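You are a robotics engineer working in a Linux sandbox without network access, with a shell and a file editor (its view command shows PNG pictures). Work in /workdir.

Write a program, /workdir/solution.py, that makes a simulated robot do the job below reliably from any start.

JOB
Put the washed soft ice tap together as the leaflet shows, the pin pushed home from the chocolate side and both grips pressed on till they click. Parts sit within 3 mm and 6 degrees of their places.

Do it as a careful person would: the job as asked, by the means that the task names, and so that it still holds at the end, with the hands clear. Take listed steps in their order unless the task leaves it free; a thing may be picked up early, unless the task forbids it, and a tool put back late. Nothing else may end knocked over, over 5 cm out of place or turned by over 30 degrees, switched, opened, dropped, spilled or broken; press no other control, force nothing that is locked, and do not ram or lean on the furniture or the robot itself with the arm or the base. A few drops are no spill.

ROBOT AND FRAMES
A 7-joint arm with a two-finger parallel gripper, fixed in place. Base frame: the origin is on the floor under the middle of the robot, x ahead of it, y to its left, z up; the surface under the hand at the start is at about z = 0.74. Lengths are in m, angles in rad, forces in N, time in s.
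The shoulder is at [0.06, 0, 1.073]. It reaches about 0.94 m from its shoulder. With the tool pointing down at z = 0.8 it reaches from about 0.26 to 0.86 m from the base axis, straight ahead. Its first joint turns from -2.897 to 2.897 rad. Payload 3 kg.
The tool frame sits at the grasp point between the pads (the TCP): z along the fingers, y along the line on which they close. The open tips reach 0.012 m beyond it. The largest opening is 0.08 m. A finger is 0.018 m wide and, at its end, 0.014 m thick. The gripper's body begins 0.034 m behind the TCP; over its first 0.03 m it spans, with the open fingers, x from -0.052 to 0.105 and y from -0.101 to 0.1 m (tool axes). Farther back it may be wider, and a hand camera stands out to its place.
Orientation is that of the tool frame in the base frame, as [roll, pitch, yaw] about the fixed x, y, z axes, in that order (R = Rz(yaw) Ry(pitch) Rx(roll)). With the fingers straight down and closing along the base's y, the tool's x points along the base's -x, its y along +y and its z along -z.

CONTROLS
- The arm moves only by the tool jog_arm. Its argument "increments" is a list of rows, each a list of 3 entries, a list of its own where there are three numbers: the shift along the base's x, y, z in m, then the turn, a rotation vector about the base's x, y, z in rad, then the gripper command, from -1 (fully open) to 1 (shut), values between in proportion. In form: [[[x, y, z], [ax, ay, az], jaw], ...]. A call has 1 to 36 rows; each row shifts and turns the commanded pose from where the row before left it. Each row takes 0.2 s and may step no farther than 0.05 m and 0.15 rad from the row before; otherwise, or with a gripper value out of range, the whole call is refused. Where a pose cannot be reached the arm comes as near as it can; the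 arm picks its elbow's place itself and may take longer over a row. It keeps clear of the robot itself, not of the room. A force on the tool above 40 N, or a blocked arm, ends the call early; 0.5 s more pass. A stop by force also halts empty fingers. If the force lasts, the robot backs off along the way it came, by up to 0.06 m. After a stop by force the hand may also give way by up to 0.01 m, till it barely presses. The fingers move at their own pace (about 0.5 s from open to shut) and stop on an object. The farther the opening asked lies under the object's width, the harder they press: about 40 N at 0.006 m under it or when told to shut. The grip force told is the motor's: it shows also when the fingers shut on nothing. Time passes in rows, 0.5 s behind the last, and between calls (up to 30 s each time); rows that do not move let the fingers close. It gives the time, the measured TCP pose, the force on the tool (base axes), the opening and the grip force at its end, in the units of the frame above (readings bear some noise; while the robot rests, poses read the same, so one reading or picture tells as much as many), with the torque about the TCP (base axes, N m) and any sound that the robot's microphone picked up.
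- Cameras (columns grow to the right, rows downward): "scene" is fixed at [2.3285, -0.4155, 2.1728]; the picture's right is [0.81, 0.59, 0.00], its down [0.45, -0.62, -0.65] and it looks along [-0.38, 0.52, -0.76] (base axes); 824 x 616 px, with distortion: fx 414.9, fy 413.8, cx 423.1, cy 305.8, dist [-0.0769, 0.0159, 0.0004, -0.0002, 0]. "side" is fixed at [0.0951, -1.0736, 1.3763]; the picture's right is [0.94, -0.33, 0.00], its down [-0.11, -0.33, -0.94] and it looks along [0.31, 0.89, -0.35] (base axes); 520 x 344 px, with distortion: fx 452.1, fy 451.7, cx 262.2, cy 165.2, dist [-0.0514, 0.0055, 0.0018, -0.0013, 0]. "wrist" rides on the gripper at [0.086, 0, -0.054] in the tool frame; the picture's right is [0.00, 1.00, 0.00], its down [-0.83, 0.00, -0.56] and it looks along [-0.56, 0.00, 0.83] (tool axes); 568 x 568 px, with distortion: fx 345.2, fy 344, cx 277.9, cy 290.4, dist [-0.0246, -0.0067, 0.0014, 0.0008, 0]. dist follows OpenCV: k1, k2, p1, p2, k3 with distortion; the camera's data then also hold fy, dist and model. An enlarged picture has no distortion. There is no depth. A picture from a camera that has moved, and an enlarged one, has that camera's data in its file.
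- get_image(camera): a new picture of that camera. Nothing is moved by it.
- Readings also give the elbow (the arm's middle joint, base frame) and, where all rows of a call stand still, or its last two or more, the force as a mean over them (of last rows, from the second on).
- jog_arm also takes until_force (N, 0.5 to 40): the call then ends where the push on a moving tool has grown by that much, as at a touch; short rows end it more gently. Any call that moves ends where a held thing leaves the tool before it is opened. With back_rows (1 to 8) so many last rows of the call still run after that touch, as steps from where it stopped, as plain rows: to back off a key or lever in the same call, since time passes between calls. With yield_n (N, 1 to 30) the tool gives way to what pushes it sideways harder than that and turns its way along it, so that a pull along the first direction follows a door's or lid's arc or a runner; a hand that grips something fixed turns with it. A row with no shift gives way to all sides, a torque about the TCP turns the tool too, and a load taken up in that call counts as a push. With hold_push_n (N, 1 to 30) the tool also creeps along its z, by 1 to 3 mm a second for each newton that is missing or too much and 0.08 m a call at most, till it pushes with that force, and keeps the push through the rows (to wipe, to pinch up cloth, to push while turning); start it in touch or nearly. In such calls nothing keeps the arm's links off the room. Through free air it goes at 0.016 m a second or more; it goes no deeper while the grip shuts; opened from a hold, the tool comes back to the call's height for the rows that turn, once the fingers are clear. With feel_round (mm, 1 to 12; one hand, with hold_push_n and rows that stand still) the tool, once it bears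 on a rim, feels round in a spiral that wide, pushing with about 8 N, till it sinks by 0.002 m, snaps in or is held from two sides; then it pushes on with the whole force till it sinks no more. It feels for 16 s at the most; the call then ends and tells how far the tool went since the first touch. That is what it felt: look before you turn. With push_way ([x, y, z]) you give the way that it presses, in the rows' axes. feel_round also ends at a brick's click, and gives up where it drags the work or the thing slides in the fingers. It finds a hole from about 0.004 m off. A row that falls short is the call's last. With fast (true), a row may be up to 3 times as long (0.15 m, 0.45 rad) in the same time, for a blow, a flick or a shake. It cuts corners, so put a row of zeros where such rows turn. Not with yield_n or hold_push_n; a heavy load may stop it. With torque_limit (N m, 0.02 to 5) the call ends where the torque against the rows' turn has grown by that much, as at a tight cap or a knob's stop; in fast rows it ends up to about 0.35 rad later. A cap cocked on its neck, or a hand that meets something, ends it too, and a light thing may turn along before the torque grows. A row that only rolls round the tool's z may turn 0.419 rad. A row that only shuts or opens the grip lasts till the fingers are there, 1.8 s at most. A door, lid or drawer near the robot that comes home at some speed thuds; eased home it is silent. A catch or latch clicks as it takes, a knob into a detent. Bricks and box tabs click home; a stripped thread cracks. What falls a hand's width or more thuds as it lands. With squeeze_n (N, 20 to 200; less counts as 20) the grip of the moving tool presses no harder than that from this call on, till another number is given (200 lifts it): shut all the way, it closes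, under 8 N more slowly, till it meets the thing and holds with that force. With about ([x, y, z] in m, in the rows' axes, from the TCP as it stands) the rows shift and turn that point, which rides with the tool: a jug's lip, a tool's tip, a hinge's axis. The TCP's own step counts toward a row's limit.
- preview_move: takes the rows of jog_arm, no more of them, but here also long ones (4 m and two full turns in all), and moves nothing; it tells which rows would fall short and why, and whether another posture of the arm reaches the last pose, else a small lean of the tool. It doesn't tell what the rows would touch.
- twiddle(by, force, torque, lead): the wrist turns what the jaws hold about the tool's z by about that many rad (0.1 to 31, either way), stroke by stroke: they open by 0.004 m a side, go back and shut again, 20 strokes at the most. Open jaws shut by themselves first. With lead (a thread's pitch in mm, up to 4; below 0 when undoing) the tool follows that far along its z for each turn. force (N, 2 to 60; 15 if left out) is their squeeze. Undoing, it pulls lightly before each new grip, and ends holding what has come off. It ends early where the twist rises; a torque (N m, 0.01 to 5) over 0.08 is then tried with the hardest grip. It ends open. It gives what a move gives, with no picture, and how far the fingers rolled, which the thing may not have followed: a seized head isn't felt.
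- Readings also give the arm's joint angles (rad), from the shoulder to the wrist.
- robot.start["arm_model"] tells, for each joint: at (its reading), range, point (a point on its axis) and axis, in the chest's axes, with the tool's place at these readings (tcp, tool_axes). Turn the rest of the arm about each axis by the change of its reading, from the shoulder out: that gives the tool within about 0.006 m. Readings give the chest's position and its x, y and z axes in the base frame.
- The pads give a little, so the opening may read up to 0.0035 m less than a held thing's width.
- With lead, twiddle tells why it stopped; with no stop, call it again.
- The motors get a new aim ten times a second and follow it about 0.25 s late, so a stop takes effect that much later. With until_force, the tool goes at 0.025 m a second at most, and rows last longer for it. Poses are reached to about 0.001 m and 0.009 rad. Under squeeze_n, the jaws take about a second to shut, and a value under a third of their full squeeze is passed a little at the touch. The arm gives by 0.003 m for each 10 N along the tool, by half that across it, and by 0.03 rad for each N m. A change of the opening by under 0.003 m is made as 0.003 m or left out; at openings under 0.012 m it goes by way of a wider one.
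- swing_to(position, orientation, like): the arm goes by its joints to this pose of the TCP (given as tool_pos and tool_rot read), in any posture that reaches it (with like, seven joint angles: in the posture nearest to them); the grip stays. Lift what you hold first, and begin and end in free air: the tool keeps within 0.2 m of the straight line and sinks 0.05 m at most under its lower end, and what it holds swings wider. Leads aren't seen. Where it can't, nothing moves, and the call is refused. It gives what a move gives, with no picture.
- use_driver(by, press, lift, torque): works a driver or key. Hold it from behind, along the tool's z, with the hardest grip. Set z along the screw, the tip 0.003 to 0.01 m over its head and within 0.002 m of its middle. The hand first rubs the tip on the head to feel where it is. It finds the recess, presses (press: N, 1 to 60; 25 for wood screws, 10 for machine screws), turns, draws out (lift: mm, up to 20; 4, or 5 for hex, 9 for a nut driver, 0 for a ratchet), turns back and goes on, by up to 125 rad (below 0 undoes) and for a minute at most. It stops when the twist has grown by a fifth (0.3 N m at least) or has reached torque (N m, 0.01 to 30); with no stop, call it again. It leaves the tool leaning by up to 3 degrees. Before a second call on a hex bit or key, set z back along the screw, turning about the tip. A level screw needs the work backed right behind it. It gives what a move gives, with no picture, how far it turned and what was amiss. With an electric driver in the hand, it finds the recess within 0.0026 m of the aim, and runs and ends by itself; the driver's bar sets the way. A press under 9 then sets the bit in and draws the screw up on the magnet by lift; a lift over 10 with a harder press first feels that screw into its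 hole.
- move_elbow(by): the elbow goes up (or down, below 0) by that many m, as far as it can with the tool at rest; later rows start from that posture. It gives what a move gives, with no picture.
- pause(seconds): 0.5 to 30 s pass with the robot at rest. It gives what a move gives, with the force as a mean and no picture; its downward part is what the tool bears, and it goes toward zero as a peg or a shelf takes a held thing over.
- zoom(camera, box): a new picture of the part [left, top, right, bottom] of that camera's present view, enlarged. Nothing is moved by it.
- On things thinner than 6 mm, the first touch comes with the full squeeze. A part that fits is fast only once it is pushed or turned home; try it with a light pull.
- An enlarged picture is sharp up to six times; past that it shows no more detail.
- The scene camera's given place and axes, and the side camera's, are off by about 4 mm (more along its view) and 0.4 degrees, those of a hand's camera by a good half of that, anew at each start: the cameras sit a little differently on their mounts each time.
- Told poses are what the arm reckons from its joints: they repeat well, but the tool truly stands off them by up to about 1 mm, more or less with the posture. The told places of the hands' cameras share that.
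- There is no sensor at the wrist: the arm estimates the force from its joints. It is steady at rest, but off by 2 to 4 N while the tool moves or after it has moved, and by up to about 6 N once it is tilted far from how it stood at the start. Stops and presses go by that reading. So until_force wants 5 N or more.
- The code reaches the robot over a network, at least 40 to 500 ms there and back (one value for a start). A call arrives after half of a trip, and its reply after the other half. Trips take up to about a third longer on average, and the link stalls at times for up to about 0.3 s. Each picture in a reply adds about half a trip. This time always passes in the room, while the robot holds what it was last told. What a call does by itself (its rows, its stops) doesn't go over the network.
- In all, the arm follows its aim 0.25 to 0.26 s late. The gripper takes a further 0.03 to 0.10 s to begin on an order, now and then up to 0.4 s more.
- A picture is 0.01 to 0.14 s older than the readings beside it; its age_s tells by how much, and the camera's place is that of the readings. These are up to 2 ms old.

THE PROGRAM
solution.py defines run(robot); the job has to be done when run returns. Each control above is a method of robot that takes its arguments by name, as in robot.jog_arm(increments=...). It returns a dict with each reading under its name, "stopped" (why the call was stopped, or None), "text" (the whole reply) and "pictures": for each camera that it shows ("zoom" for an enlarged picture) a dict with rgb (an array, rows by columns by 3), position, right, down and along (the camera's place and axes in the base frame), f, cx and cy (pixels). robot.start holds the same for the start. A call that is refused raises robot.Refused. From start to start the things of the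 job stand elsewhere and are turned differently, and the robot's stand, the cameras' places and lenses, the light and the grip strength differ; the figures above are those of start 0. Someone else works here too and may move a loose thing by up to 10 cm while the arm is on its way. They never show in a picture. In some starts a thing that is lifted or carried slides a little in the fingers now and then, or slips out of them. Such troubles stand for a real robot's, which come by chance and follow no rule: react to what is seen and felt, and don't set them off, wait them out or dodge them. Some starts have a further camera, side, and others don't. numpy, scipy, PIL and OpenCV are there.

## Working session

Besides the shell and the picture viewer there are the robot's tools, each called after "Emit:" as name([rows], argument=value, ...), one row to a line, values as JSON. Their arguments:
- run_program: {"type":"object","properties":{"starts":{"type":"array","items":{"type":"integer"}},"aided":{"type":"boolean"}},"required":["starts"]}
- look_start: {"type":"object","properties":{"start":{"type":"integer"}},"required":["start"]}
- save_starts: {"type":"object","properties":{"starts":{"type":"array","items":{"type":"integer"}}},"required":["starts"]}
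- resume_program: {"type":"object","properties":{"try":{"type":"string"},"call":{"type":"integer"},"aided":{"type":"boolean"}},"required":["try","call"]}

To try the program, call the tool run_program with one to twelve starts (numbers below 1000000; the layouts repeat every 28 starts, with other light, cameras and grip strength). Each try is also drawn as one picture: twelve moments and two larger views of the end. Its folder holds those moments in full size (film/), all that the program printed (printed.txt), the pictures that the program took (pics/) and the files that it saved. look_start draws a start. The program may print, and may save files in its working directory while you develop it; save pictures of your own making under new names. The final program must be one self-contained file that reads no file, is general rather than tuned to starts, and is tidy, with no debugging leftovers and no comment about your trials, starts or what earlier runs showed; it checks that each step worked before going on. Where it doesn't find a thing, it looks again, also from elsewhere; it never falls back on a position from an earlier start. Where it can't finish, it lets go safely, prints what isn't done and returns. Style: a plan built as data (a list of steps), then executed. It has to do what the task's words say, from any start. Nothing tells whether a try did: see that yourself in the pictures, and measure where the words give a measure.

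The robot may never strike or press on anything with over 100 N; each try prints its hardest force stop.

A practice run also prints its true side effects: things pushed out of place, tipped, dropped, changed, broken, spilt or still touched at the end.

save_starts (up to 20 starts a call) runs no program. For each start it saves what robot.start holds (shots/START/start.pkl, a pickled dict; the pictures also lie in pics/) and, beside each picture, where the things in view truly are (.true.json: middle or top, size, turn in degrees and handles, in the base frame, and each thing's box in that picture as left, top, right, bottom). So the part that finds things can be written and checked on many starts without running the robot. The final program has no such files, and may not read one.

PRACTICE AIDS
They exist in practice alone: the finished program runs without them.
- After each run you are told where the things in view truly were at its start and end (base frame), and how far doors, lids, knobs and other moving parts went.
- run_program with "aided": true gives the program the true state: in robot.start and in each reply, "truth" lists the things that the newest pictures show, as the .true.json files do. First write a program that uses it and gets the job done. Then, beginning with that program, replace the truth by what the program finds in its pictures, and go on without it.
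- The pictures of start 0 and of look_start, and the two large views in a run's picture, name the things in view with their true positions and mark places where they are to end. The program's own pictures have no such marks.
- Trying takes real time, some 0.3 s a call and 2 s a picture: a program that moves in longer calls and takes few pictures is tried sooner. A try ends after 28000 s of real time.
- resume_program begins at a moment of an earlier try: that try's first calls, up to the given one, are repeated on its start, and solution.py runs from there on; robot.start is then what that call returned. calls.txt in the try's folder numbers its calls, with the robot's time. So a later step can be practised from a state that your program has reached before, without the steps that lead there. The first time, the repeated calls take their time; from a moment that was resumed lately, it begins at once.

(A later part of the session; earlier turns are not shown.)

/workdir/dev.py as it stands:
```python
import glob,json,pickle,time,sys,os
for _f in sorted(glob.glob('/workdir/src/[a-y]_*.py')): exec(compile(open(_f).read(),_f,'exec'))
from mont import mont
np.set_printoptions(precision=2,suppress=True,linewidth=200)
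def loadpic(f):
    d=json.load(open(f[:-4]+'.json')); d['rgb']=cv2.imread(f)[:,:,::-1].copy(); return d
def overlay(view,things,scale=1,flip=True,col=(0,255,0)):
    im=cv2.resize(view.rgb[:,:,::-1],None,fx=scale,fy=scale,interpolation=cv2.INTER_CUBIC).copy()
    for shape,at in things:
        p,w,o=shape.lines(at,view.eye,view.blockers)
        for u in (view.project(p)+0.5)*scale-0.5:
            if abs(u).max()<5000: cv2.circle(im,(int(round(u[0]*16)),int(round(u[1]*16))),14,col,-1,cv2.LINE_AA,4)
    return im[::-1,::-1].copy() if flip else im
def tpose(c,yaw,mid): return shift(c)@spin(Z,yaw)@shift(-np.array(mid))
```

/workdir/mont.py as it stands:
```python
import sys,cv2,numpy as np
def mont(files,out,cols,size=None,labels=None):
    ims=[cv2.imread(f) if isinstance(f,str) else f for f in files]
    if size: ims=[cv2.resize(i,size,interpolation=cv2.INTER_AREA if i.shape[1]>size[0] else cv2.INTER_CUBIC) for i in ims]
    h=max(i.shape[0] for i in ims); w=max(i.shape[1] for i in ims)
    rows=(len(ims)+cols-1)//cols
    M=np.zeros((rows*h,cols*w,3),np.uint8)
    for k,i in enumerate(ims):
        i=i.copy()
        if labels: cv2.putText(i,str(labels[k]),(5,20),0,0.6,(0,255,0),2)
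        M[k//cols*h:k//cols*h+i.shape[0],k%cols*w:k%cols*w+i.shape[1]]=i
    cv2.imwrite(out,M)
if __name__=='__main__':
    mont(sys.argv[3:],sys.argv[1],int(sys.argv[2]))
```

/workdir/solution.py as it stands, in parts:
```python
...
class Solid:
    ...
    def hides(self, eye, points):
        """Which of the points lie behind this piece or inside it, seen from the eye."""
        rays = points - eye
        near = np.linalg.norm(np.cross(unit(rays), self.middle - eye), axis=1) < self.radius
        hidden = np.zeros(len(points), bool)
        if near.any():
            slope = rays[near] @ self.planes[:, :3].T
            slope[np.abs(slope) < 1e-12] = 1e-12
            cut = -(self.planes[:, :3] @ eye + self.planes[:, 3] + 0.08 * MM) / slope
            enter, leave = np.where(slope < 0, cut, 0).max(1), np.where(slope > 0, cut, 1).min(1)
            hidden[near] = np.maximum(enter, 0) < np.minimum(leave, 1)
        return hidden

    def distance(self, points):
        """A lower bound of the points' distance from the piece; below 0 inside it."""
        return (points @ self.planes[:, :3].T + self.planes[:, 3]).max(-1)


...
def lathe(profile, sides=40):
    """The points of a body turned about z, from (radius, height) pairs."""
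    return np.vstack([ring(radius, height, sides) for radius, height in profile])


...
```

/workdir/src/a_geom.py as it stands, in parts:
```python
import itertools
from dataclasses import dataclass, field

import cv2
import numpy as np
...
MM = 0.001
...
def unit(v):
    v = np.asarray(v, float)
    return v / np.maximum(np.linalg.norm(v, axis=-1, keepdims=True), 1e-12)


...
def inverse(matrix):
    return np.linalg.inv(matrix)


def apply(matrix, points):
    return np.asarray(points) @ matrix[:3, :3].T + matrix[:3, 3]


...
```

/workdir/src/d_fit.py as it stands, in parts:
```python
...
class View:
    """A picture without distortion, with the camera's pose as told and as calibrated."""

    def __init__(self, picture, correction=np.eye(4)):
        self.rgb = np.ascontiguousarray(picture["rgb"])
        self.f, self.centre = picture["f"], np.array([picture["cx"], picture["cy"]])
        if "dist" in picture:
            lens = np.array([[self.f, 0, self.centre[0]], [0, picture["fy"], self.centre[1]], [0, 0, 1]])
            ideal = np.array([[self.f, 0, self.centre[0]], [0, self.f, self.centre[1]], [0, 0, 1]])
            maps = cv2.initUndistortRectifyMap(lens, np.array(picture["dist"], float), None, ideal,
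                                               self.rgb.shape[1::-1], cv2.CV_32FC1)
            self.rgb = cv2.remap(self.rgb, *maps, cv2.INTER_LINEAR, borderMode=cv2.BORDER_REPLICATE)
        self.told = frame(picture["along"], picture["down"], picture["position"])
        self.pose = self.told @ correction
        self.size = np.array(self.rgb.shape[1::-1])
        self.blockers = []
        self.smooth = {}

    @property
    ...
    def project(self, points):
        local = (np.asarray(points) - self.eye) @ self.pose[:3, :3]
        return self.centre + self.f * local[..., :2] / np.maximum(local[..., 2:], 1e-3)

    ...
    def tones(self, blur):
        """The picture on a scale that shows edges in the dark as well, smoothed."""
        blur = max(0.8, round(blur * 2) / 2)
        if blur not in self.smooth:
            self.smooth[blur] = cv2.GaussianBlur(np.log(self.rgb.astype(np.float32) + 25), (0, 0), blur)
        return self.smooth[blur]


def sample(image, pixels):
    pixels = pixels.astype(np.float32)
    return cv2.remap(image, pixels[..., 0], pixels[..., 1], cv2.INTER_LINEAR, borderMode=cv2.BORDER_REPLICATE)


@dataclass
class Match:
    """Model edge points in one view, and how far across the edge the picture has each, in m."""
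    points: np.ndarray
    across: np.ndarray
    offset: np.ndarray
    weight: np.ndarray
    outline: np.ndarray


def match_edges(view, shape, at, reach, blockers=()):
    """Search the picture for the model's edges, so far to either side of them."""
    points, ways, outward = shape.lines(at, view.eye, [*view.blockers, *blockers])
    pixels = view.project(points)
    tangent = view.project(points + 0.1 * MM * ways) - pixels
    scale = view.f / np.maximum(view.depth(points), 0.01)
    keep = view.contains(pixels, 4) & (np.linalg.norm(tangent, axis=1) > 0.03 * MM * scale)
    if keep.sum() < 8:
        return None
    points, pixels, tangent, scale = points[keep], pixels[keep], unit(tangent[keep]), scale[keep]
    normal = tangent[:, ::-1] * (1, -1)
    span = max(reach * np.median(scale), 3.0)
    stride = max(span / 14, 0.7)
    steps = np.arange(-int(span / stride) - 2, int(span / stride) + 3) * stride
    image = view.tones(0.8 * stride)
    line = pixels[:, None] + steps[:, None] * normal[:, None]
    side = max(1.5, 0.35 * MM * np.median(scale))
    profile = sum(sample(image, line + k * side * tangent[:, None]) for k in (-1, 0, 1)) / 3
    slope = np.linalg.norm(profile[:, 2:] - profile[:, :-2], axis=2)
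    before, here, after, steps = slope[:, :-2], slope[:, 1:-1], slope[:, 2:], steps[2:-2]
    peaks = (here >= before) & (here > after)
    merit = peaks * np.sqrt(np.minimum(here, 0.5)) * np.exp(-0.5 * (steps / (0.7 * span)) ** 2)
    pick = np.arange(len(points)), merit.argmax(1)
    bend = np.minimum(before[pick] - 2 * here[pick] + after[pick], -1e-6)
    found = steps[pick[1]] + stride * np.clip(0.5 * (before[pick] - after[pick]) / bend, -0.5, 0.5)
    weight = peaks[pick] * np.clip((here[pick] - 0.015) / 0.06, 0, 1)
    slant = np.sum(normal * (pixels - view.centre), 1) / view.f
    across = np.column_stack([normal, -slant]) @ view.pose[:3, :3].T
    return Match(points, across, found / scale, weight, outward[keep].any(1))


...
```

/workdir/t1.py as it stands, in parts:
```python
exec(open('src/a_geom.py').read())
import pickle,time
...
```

```bash
cd /workdir; ls runs/008_start0; cat > t5.py <<'E'
from dev import *
ims=[]
for s in range(10):
    st,out=pickle.load(open(f'runs/008_start{s}/survey.pkl','rb'))
    T={}
    for o,g in out:
        for t in g['truth']['things'] if isinstance(g['truth'],dict) else g['truth']: T[t['name']]=t
    print(s,{k:v for k,v in T.get('soft ice tap leaflet',{}).items() if k not in('name','box')},[k for k in T if not any(w in k for w in('lever','valve','pin','tap'))])
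    if s in (0,6): ims+=[g['pictures']['wrist']['rgb'][::-1,::-1,::-1] for o,g in out[::-1]]
print(out[1][1]['truth'][:2] if isinstance(out[1][1]['truth'],list) else out[1][1]['truth'].keys()); print(out[1][0]['text'])
mont(ims,'v/a.png',3)
E
python3 t5.py
```

```text
calls.txt
film
film.png
pics
printed.txt
solution.py
survey.pkl
0 {'centre': [0.896, 0.181, 0.873], 'size': [0.42, 0.193, 0.265], 'yaw': -91.0, 'tilt': 0, 'foot_top_z': [0.74, 1.005]} []
1 {} []
2 {} []
3 {'centre': [0.857, 0.188, 0.873], 'size': [0.42, 0.193, 0.265], 'yaw': -88.0, 'tilt': 0, 'foot_top_z': [0.74, 1.005]} []
4 {'centre': [0.901, 0.202, 0.873], 'size': [0.42, 0.193, 0.265], 'yaw': -100.0, 'tilt': 0, 'foot_top_z': [0.74, 1.005]} []
5 {} []
6 {} []
7 {} []
8 {'centre': [0.895, 0.144, 0.873], 'size': [0.42, 0.193, 0.265], 'yaw': -84.0, 'tilt': 0, 'foot_top_z': [0.74, 1.005]} []
9 {'centre': [0.923, 0.195, 0.873], 'size': [0.42, 0.193, 0.265], 'yaw': -95.0, 'tilt': 0, 'foot_top_z': [0.74, 1.005]} []
[{'name': 'soft ice tap block', 'centre': [0.661, 0.138, 0.8], 'size': [0.17, 0.13, 0.119], 'yaw': 179.0, 'tilt': 0, 'foot_top_z': [0.74, 0.859]}, {'name': 'draw valve', 'centre': [0.618, 0.494, 0.752], 'size': [0.024, 0.024, 0.078], 'yaw': 1.0, 'tilt': 90, 'foot_top_z': [0.738, 0.766]}]
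time_s: 4.2
tool_pos: [0.6213, 0.1295, 1.1217]
tool_rot: [3.14, -0.299, -2.917]
force: [1.3, -1.0, 1.9]
torque: [0.04, -0.13, -0.13]
grip_width: 0.0799
grasp_force: 0.1
joint angles: [0.218, 0.257, 0.009, 1.557, 0.0, 1.625, 0.002]
elbow: [0.2159, 0.0351, 1.3579]
chest position: [-0.0001, 0.0001, 1.0732]
chest axes: [[1.0, 0.0002, 0.0], [-0.0002, 1.0, 0.0], [0.0, 0.0, 1.0]]
```

View /workdir/v/a.png

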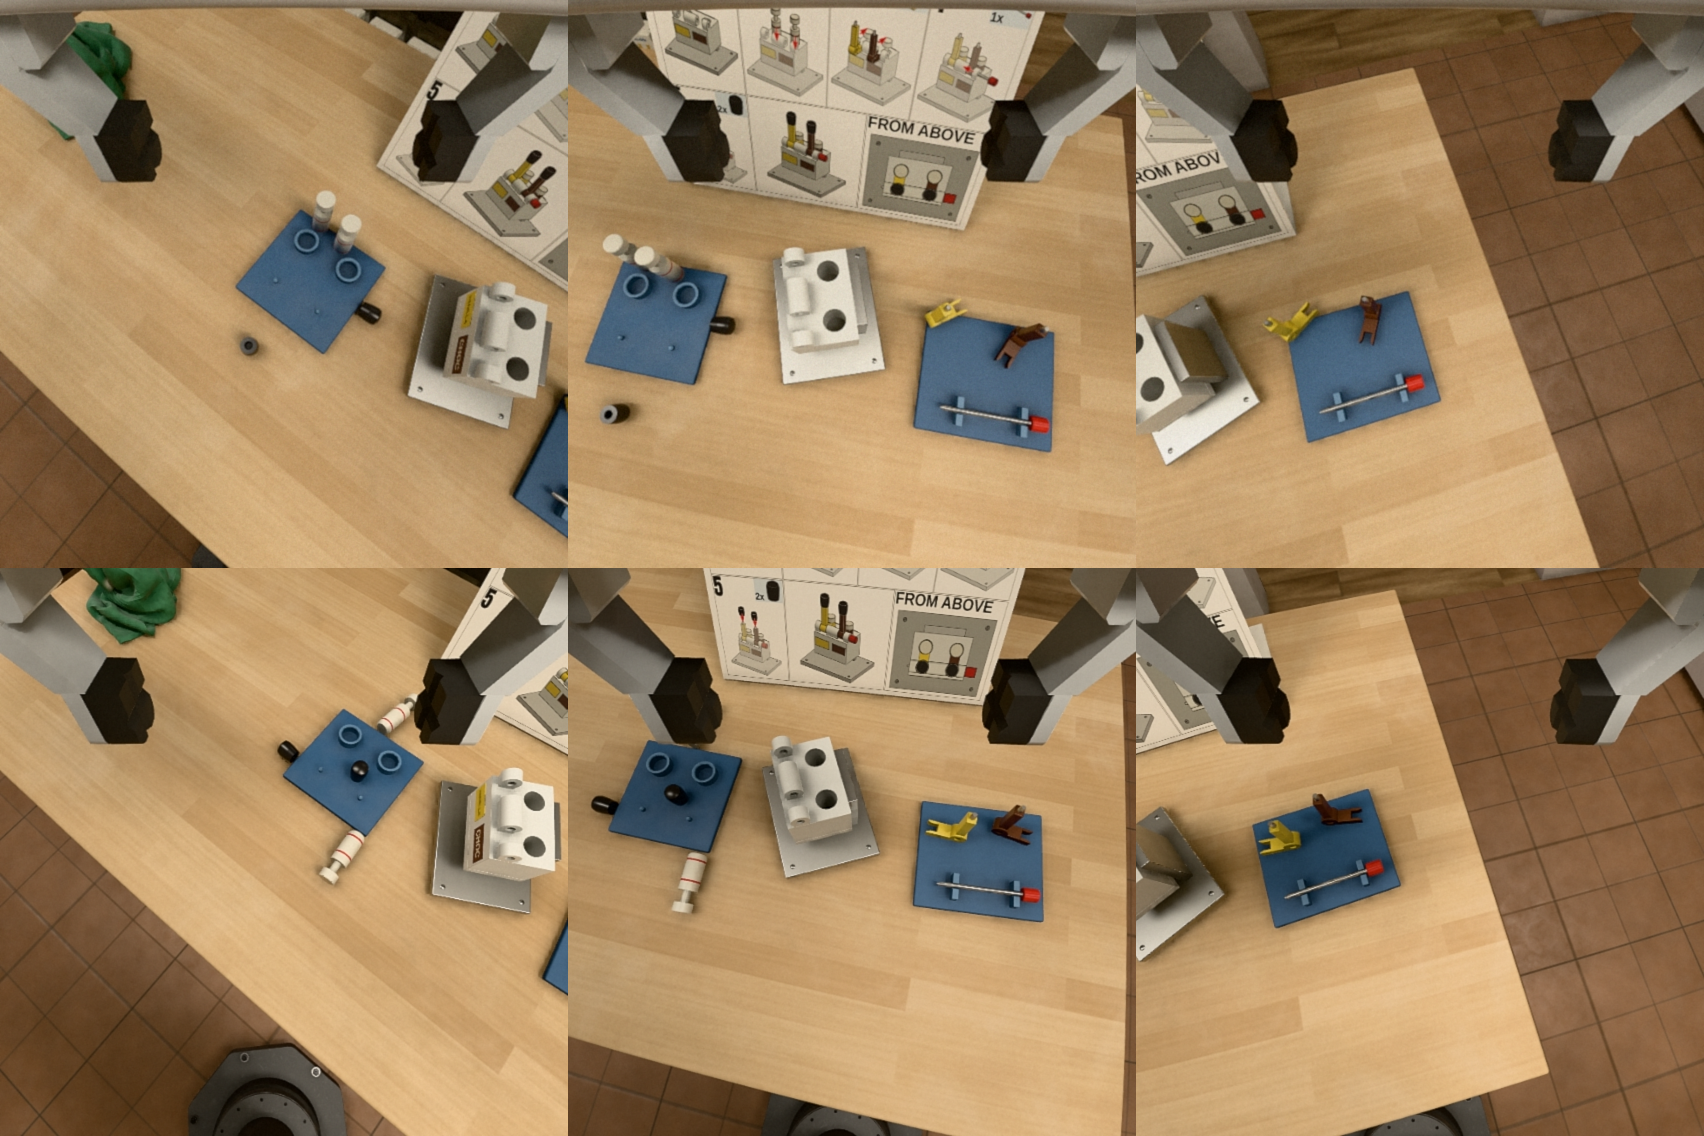

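```bash
cd /workdir
cat > src/b_model.py <<'E'


# ---------------------------------------------------------------- shapes

WHITE, STEEL, YELLOW, BROWN, BLACK, RED, BLUE, WOOD, PLAIN = range(9)


class Solid:
    """A convex piece of one colour: its corners, its bounding planes and points along its edges."""

    def __init__(self, points, colour):
        points = np.asarray(points, float) * MM
        hull = ConvexHull(points)
        self.colour = colour
        self.corners = points[hull.vertices]
        self.triangles, self.normals = points[hull.simplices], hull.equations[:, :3]
        self.planes = hull.equations[np.unique(hull.equations.round(5), axis=0, return_index=True)[1]]
        self.middle = (self.corners.min(0) + self.corners.max(0)) / 2
        self.radius = np.linalg.norm(self.corners - self.middle, axis=1).max()
        spacing = np.clip(self.radius / 20, 1.0 * MM, 4 * MM)
        edges = []
        for face, neighbours in enumerate(hull.neighbors):
            for corner, other in enumerate(neighbours):
                first, second = self.normals[[face, other]]
                if other > face and first @ second < 0.9999:
                    a, b = points[np.delete(hull.simplices[face], corner)]
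                    kind = CREASE if first @ second < 0.8 else SMOOTH
                    edges.append(edge_samples(a, b, first, second, kind, colour, spacing))
        self.edges = np.vstack(edges)

    def surface(self, spacing):
        """Evenly strewn points on the faces, as rows of place, normal and colour."""
        a, b, c = self.triangles.transpose(1, 0, 2)
        areas = np.cumsum(np.linalg.norm(np.cross(b - a, c - a), axis=1) / 2)
        k = np.arange(int(areas[-1] / spacing ** 2)) + 0.5
        face = np.searchsorted(areas, k * spacing ** 2)
        u, v = (k * 0.7548777) % 1, (k * 0.5698403) % 1
        u, v = np.where(u + v > 1, 1 - u, u)[:, None], np.where(u + v > 1, 1 - v, v)[:, None]
        points = a[face] + u * (b - a)[face] + v * (c - a)[face]
        return np.column_stack([points, self.normals[face], np.full(len(k), self.colour)])

    def hides(self, eye, points):
        """Which of the points lie behind this piece or inside it, seen from the eye."""
        rays, way = points - eye, self.middle - eye
        near = way @ way - (rays @ way) ** 2 / np.sum(rays * rays, 1) < self.radius ** 2
        hidden = np.zeros(len(points), bool)
        if near.any():
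            slope = rays[near] @ self.planes[:, :3].T
            slope[np.abs(slope) < 1e-12] = 1e-12
            cut = -(self.planes[:, :3] @ eye + self.planes[:, 3] + 0.08 * MM) / slope
            enter, leave = np.where(slope < 0, cut, 0).max(1), np.where(slope > 0, cut, 1).min(1)
            hidden[near] = np.maximum(enter, 0) < np.minimum(leave, 1)
        return hidden

    def distance(self, points):
        """A lower bound of the points' distance from the piece; below 0 inside it."""
        return (points @ self.planes[:, :3].T + self.planes[:, 3]).max(-1)


SMOOTH, CREASE, PAINTED = range(3)


def edge_samples(a, b, first, second, kind, colour, spacing=1.2 * MM):
    """Rows of a point on an edge, its way, the two faces' normals, its kind and its colour.

    For a painted line the second normal is the way out of the paint.
    """
    count = max(1, round(np.linalg.norm(b - a) / spacing))
    points = a + np.outer((np.arange(count) + 0.5) / count, b - a)
    return np.hstack([points, np.tile(np.r_[unit(b - a), first, second, kind, colour], (count, 1))])


def ring(radius, height, sides=40):
    t = np.arange(sides) * 2 * np.pi / sides
    return np.column_stack([radius * np.cos(t), radius * np.sin(t), np.full(sides, float(height))])


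def along_x(points):
    return np.asarray(points)[:, [2, 0, 1]]


def lathe(profile, sides=40):
    """The points of a body turned about z, from (radius, height) pairs."""
    return np.vstack([ring(radius, height, sides) for radius, height in profile])


def box(xs, ys, zs):
    return np.array(list(itertools.product(xs, ys, zs)), float)


def rounded_box(xs, ys, zs, radius):
    inner = box(*[(low + radius, high - radius) for low, high in (xs, ys, zs)])
    ball = lathe([(np.cos(t), np.sin(t)) for t in np.radians([-90, -60, -30, 0, 30, 60, 90])], 12)
    return (inner[:, None] + radius * ball).reshape(-1, 3)


def mark(outline, colour, normal=None, out=None):
    """The border of a patch on a flat face with this normal, or of a band round a barrel that ends this way."""
    outline = np.asarray(outline, float) * MM
    rows = []
    for a, b in zip(outline, np.roll(outline, -1, 0)):
        radial = unit((a + b) / 2 - outline.mean(0))
        rows.append(edge_samples(a, b, *((radial, out) if normal is None else (normal, radial)), PAINTED, colour))
    return np.vstack(rows)


class Shape:
    """A thing's model: convex pieces, the lines that a camera sees on them, and points on their skin.

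    Patches recolour the skin inside them; rough pieces only hide things and stand in the way.
    """

    def __init__(self, solids, marks=(), patches=(), rough=(), spacing=2.5):
        self.solids, self.patches = [*solids, *rough], list(patches)
        self.corners = np.vstack([solid.corners for solid in self.solids])
        self.middle = (self.corners.min(0) + self.corners.max(0)) / 2
        self.radius = np.linalg.norm(self.corners - self.middle, axis=1).max()
        self.edges = np.vstack([*(solid.edges[self.bare(solid, solid.edges)] for solid in solids), *marks])
        skins = [solid.surface(spacing * MM) for solid in self.solids]
        self.skin = np.vstack([skin[self.bare(solid, skin)] for solid, skin in zip(self.solids, skins)])
        self.skin_area = (spacing * MM) ** 2
        for patch in patches:
            self.skin[patch.distance(self.skin[:, :3]) < 0, 6] = patch.colour
        creases = [solid.edges[solid.edges[:, 12] == CREASE, :3] for solid in self.solids]
        cloud = np.vstack([*creases, self.skin[:, :3]])
        self.cloud = cloud[np.unique((cloud / (1.4 * spacing * MM)).round(), axis=0, return_index=True)[1]]

    def bare(self, solid, rows):
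        """Which of a piece's points lie in no other piece."""
        outside = [other.distance(rows[:, :3]) > 0.05 * MM for other in self.solids if other is not solid]
        return np.all(outside, 0) if outside else np.ones(len(rows), bool)

    def hides(self, at, eye, points):
        local = inverse(at)
        eye, points = apply(local, eye), apply(local, points)
        return np.any([solid.hides(eye, points) for solid in self.solids], 0)

    def shown(self, at, eye, points, blockers):
        free = ~self.hides(at, eye, points)
        for shape, place in blockers:
            free[free] = ~shape.hides(place, eye, points[free])
        return free

    def lines(self, at, eye, blockers=()):
        """The edge points that show from the eye: places, ways, the way out of their colour, that colour."""
        sight = unit(apply(inverse(at), eye) - self.edges[:, :3])
        first, second = np.sum(self.edges[:, 6:9] * sight, 1), np.sum(self.edges[:, 9:12] * sight, 1)
        kind = self.edges[:, 12]
        painted = (kind == PAINTED) & (first > 0.25)
        outline = (kind != PAINTED) & (first * second < 0)
        shows = painted | outline | ((kind == CREASE) & (np.minimum(first, second) > 0.15))
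        shows[shows] = self.shown(at, eye, apply(at, self.edges[shows, :3]), blockers)
        edges = self.edges[shows]
        out = edges[:, 9:12] * (painted | outline)[shows, None] + edges[:, 6:9] * outline[shows, None]
        return apply(at, edges[:, :3]), edges[:, 3:6] @ at[:3, :3].T, out @ at[:3, :3].T, edges[:, 13].astype(int)

    def face(self, at, eye, blockers=(), most=250):
        """The skin that shows from the eye: places, the area that each stands for as seen, and colours."""
        facing = np.sum(self.skin[:, 3:6] * unit(apply(inverse(at), eye) - self.skin[:, :3]), 1)
        total = np.cumsum(np.maximum(facing, 0))
        chosen = np.searchsorted(total, (np.arange(most) + 0.5) * total[-1] / most)
        points = apply(at, self.skin[chosen, :3])
        free = self.shown(at, eye, points, blockers)
        return points[free], total[-1] * self.skin_area / most, self.skin[chosen[free], 6].astype(int)
E
cat > src/c_parts.py <<'E'


# ---------------------------------------------------------------- the things on the table (sizes in mm)

PLATE_TOP, DECK = 10, 97
PIVOT_Y, PIVOT_Z = -21.5, 108.2
BORE_X, BORE_Y = 28, 12.5
BLOCK_HALF = 52
STEM_TOP = 57


def valve_shape():
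    """Origin under the foot, z toward the head."""
    return Shape([Solid(lathe([(9.5, 0), (12, 3.9), (12, 50.7)]), WHITE),
                  Solid(lathe([(4.9, 49), (4.9, 69)], 24), WHITE),
                  Solid(lathe([(12, 67), (12, 78)]), WHITE)],
                 [mark(ring(12.05, height), RED, out=way * Z)
                  for height, way in ((9.2, -1), (11.5, 1), (37.1, -1), (39.4, 1))])


def lever_shape(colour):
    """Origin in the hub, x along the pin, y toward the fork, z along the stem."""
    prong = ((5.7, 27), (9, 27), (9, 43), (7.7, 43), (5.7, 38.5))
    return Shape([Solid(along_x(lathe([(11, -9), (11, 9)])), colour),
                  Solid(rounded_box((-7, 7), (-6, 6), (5, STEM_TOP), 1.7), colour),
                  Solid(box((-9, 9), (5, 28.4), (-11, -0.2)), colour),
                  *[Solid([(side * x, y, z) for x, y in prong for z in (-11, -0.2)], colour) for side in (-1, 1)],
                  Solid(lathe([(3.5, 55), (3.5, 64.8), (2.4, 67)], 24), STEEL)],
                 [mark(along_x(ring(4.9, side * 9)), PLAIN, side * X) for side in (-1, 1)])


def pin_shape():
    """Origin under the head, z toward the tip."""
    return Shape([Solid(lathe([(8, -20), (9, -19), (9, -1), (8, 0)]), RED),
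                  Solid(lathe([(3, -1), (3, 102), (1.2, 109)], 24), STEEL)], spacing=2)


def grip_shape():
    """Origin in the mouth of the hole, z toward the dome."""
    return Shape([Solid(lathe([(10.4, 0), (11.9, 11.2), (12.4, 19.9), (11, 25), (4.6, 28)]), BLACK)],
                 [mark(ring(5.35, 0), PLAIN, -Z)], spacing=2)


def block_shape():
    """Origin under the plate's middle, x toward the chocolate side, y toward the back."""
    front = -37.5
    solids = [Solid(box((-BLOCK_HALF, BLOCK_HALF), (front, 35.3), (37.8, DECK)), WHITE)]
    marks, patches = [], []
    pivot = np.array([0, PIVOT_Y, PIVOT_Z])
    for low, high in ((-BLOCK_HALF, -37.7), (-18.3, 18.3), (37.7, BLOCK_HALF)):
        solids.append(Solid(along_x(lathe([(11, low), (11, high)])) + pivot, WHITE))
        marks += [mark(along_x(ring(4.85, x)) + pivot, PLAIN, way) for x, way in ((low, -X), (high, X))]
    for side, colour in ((-1, YELLOW), (1, BROWN)):
        bore = np.array([side * BORE_X, BORE_Y, DECK])
        marks.append(mark(ring(12.4, 0) + bore, PLAIN, Z))
        patches.append(Solid(lathe([(12.4, -1), (12.4, 1)], 16) + bore, BLACK))
        label = [(side * x, front, z) for x, z in ((5, 61), (49, 61), (49, 83.2), (5, 83.2))]
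        marks.append(mark(label, colour, -Y))
        patches.append(Solid(box((side * 5, side * 49), (front - 1, front + 1), (61, 83.2)), colour))
    solids.append(Solid(box((-35.2, 35.2), (35.3, 47), (PLATE_TOP, 90.5)), STEEL))
    return Shape(solids, marks, patches, [Solid(box((-85, 85), (-65, 65), (0, PLATE_TOP)), STEEL)], spacing=4)


def valve_board_shape():
    seats = [Solid(lathe([(16.5, 5), (16.5, 22)], 24) + (x, 42, 0), BLUE) for x in (-31, 31)]
    pegs = [Solid(lathe([(3, 5), (3, 17)], 8) + (x, -35, 0), BLUE) for x in (-31, 31)]
    return Shape([Solid(box((-75, 75), (-75, 75), (0, 10)), BLUE), *seats, *pegs], spacing=5)


def lever_board_shape():
    cradles = [Solid(box((x - 4, x + 4), (-61, -27), (5, 24)), BLUE) for x in (-43, 37)]
    return Shape([Solid(box((-85, 85), (-75, 75), (0, 10)), BLUE), *cradles], spacing=5)


def leaflet_shape():
    """Origin under the middle of the stand, whose printed face looks along -y."""
    return Shape([Solid([(x, y, z) for x in (-210, 210) for y, z in ((-96.5, 0), (96.5, 0), (38, 265))], WHITE)],
                 spacing=9)


def finger_pieces(side, opening, grown=0.0):
    """One finger in the tool's frame: the tip with the pad, and the shank that leans outward from it."""
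    def piece(sections):
        return [(x * (half + grown), side * (opening / 2 / MM + y), z)
                for z, half, inner, outer in sections for x in (-1, 1) for y in (inner - grown, outer + grown)]
    return [piece([(11.5 + grown, 9, 0, 14), (-8 - grown, 9.5, 0, 15)]),
            piece([(-8, 9.5, 3, 15), (-24, 10.5, 11, 26), (-40, 10.5, 2, 26)])]


def fingers_shape(opening):
    """What the hand's camera sees of the hand, a little enlarged."""
    pieces = [piece for side in (-1, 1) for piece in finger_pieces(side, opening, 0.8)]
    pieces.append(box((-21, 21), (-102, 102), (-60, -33)))
    return Shape([Solid(piece, PLAIN) for piece in pieces], spacing=20)
E
python3 - <<'E'
s=open('src/d_fit.py').read()
s=s.replace('''    def __init__(self, picture, correction=np.eye(4)):
''','''    def __init__(self, picture, correction=np.eye(4), tint=(0.2, 0.33)):
''').replace('''        self.smooth = {}
''','''        self.tint = tint
        self.smooth = {}
''').replace('''        return self.smooth[blur]
''','''        return self.smooth[blur]

    @cached_property
    def hues(self):
        """Per pixel: red over green, green over blue, and brightness against the whole picture, as logs."""
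        red, green, blue = np.log(cv2.GaussianBlur(self.rgb.astype(np.float32), (0, 0), 0.8) + 4).transpose(2, 0, 1)
        return red - green, green - blue, green - np.percentile(green, 65)

    @cached_property
    def colours(self):
        """For each colour, how well each pixel has it, from 0 to 1. Hues count from that of the table."""
        warm, rich, light = self.hues[0] - self.tint[0], self.hues[1] - self.tint[1], self.hues[2]
        maps = np.zeros((PLAIN + 1, *light.shape), np.float32)
        maps[BLUE] = ramp(warm, -0.28, -0.42) * ramp(rich, -0.25, -0.4)
        maps[RED] = ramp(warm, 0.65, 0.95) * ramp(light + warm, -1.0, -0.6)
        maps[YELLOW] = ramp(rich - 2.5 * np.maximum(warm, 0), 0.15, 0.35) * ramp(warm, -0.35, -0.2) * ramp(light, -1.6, -1.1)
        maps[BROWN] = ramp(warm - 0.25 * np.maximum(rich, 0), 0.1, 0.22) * ramp(light, -0.2, -0.5) * (1 - maps[RED])
        maps[BLACK] = ramp(light + 0.5 * maps[BLUE], -0.55, -0.9) * ramp(warm, 0.4, 0.2)
        maps[BLACK] *= 1 - ramp(warm, -0.4, -0.6) * ramp(rich, -0.25, -0.1)
        pale = ramp(rich + warm, -0.12, -0.24) * (1 - maps[BLUE]) * ramp(warm, -0.6, -0.45)
        maps[WHITE] = np.maximum(pale * ramp(light, -1.1, -0.7), maps[RED])
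        maps[STEEL] = np.maximum(pale, 0.5 * maps[BLACK])
        maps[WOOD] = ramp(np.abs(warm), 0.11, 0.07) * ramp(np.abs(rich), 0.18, 0.12) * ramp(light, -0.55, -0.4)
        return maps

    def cover(self, solids, at, grown):
        """The pixels that these pieces cover, with a border of so many m."""
        covered = np.zeros(self.size[::-1], np.uint8)
        for solid in solids:
            corners = apply(at, solid.corners)
            depth = self.depth(corners)
            if depth.max() > 0.01:
                outline = cv2.convexHull(self.project(corners).clip(-2e4, 2e4).astype(np.int32))
                cv2.fillConvexPoly(covered, outline, 1)
                border = int(min(2 * grown * self.f / max(depth.mean(), 0.03), 100))
                cv2.polylines(covered, [outline], True, 1, border + 1)
        return covered > 0


def ramp(values, none, full):
    return np.clip((values - none) / (full - none), 0, 1)
''')
s=s.replace("    weight: np.ndarray\n    outline: np.ndarray\n","    weight: np.ndarray\n")
s=s.replace("points, ways, outward = shape.lines","points, ways, out, colours = shape.lines")
s=s.replace('''    normal = tangent[:, ::-1] * (1, -1)
''','''    out, colours = view.project(points + 0.1 * MM * out[keep]) - pixels, colours[keep]
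    normal = tangent[:, ::-1] * (1, -1)
    normal *= np.where(np.sum(normal * out, 1) < 0, -1, 1)[:, None]
''')
s=s.replace('''    pick = np.arange(len(points)), merit.argmax(1)
''','''    beside = max(0.7 * MM * np.median(scale), 2.0) * normal[:, None]
    for colour in set(colours) - {PLAIN, STEEL}:
        rows = (colours == colour) & out.any(1)
        if rows.any():
            inner, outer = (sample(view.colours[colour], line[rows, 2:-2] + k * beside[rows]) for k in (-1, 1))
            merit[rows] *= 0.35 + np.maximum(inner - outer, -0.25)
    pick = np.arange(len(points)), merit.argmax(1)
''').replace(", weight, outward[keep].any(1))",", weight)")
open('src/d_fit.py','w').write(s)
s=open('src/a_geom.py').read().replace("from dataclasses import dataclass, field\n","from dataclasses import dataclass, field\nfrom functools import cached_property\n")
open('src/a_geom.py','w').write(s)
s=open('dev.py').read().replace("p,w,o=shape","p,w,o,c=shape")
s+='''
PAL=np.array([(255,255,255),(150,150,150),(0,230,255),(20,70,150),(255,0,255),(0,0,255),(200,100,0),(60,110,60),(0,0,0)],np.uint8)
def classim(v,flip=True):
    c=v.colours.copy(); c[STEEL]*=0.8; c[RED]*=1.1; c[PLAIN]=0.5; im=PAL[c.argmax(0)]
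    return im[::-1,::-1].copy() if flip else im
'''
open('dev.py','w').write(s)
E
cat > t5.py <<'E'
from dev import *
ims=[];cl=[]
for s,k in ((0,0),(0,1),(2,1),(8,2)):
    st,out=pickle.load(open(f'runs/008_start{s}/survey.pkl','rb'))
    v=View(out[k][1]['pictures']['wrist']); v.tint=(np.median(v.hues[0][:380]),np.median(v.hues[1][:380])) if k else (0.21,0.35)
    sh={'valve board':(valve_board_shape(),.011),'lever board':(lever_board_shape(),.012),'soft ice tap leaflet':(leaflet_shape(),.1325)}
    T={t['name']:t for o,g in out for t in g['truth']}; T.update({t['name']:t for t in st['truth']})
    ims.append(overlay(v,[(sh[n][0],tpose(T[n]['centre'],T[n]['yaw'],[0,0,sh[n][1]])) for n in sh if n in T])); cl.append(classim(v))
mont(ims+cl,'v/a.png',4,(500,500))
E
python3 t5.py
```

```text
(no output)
```

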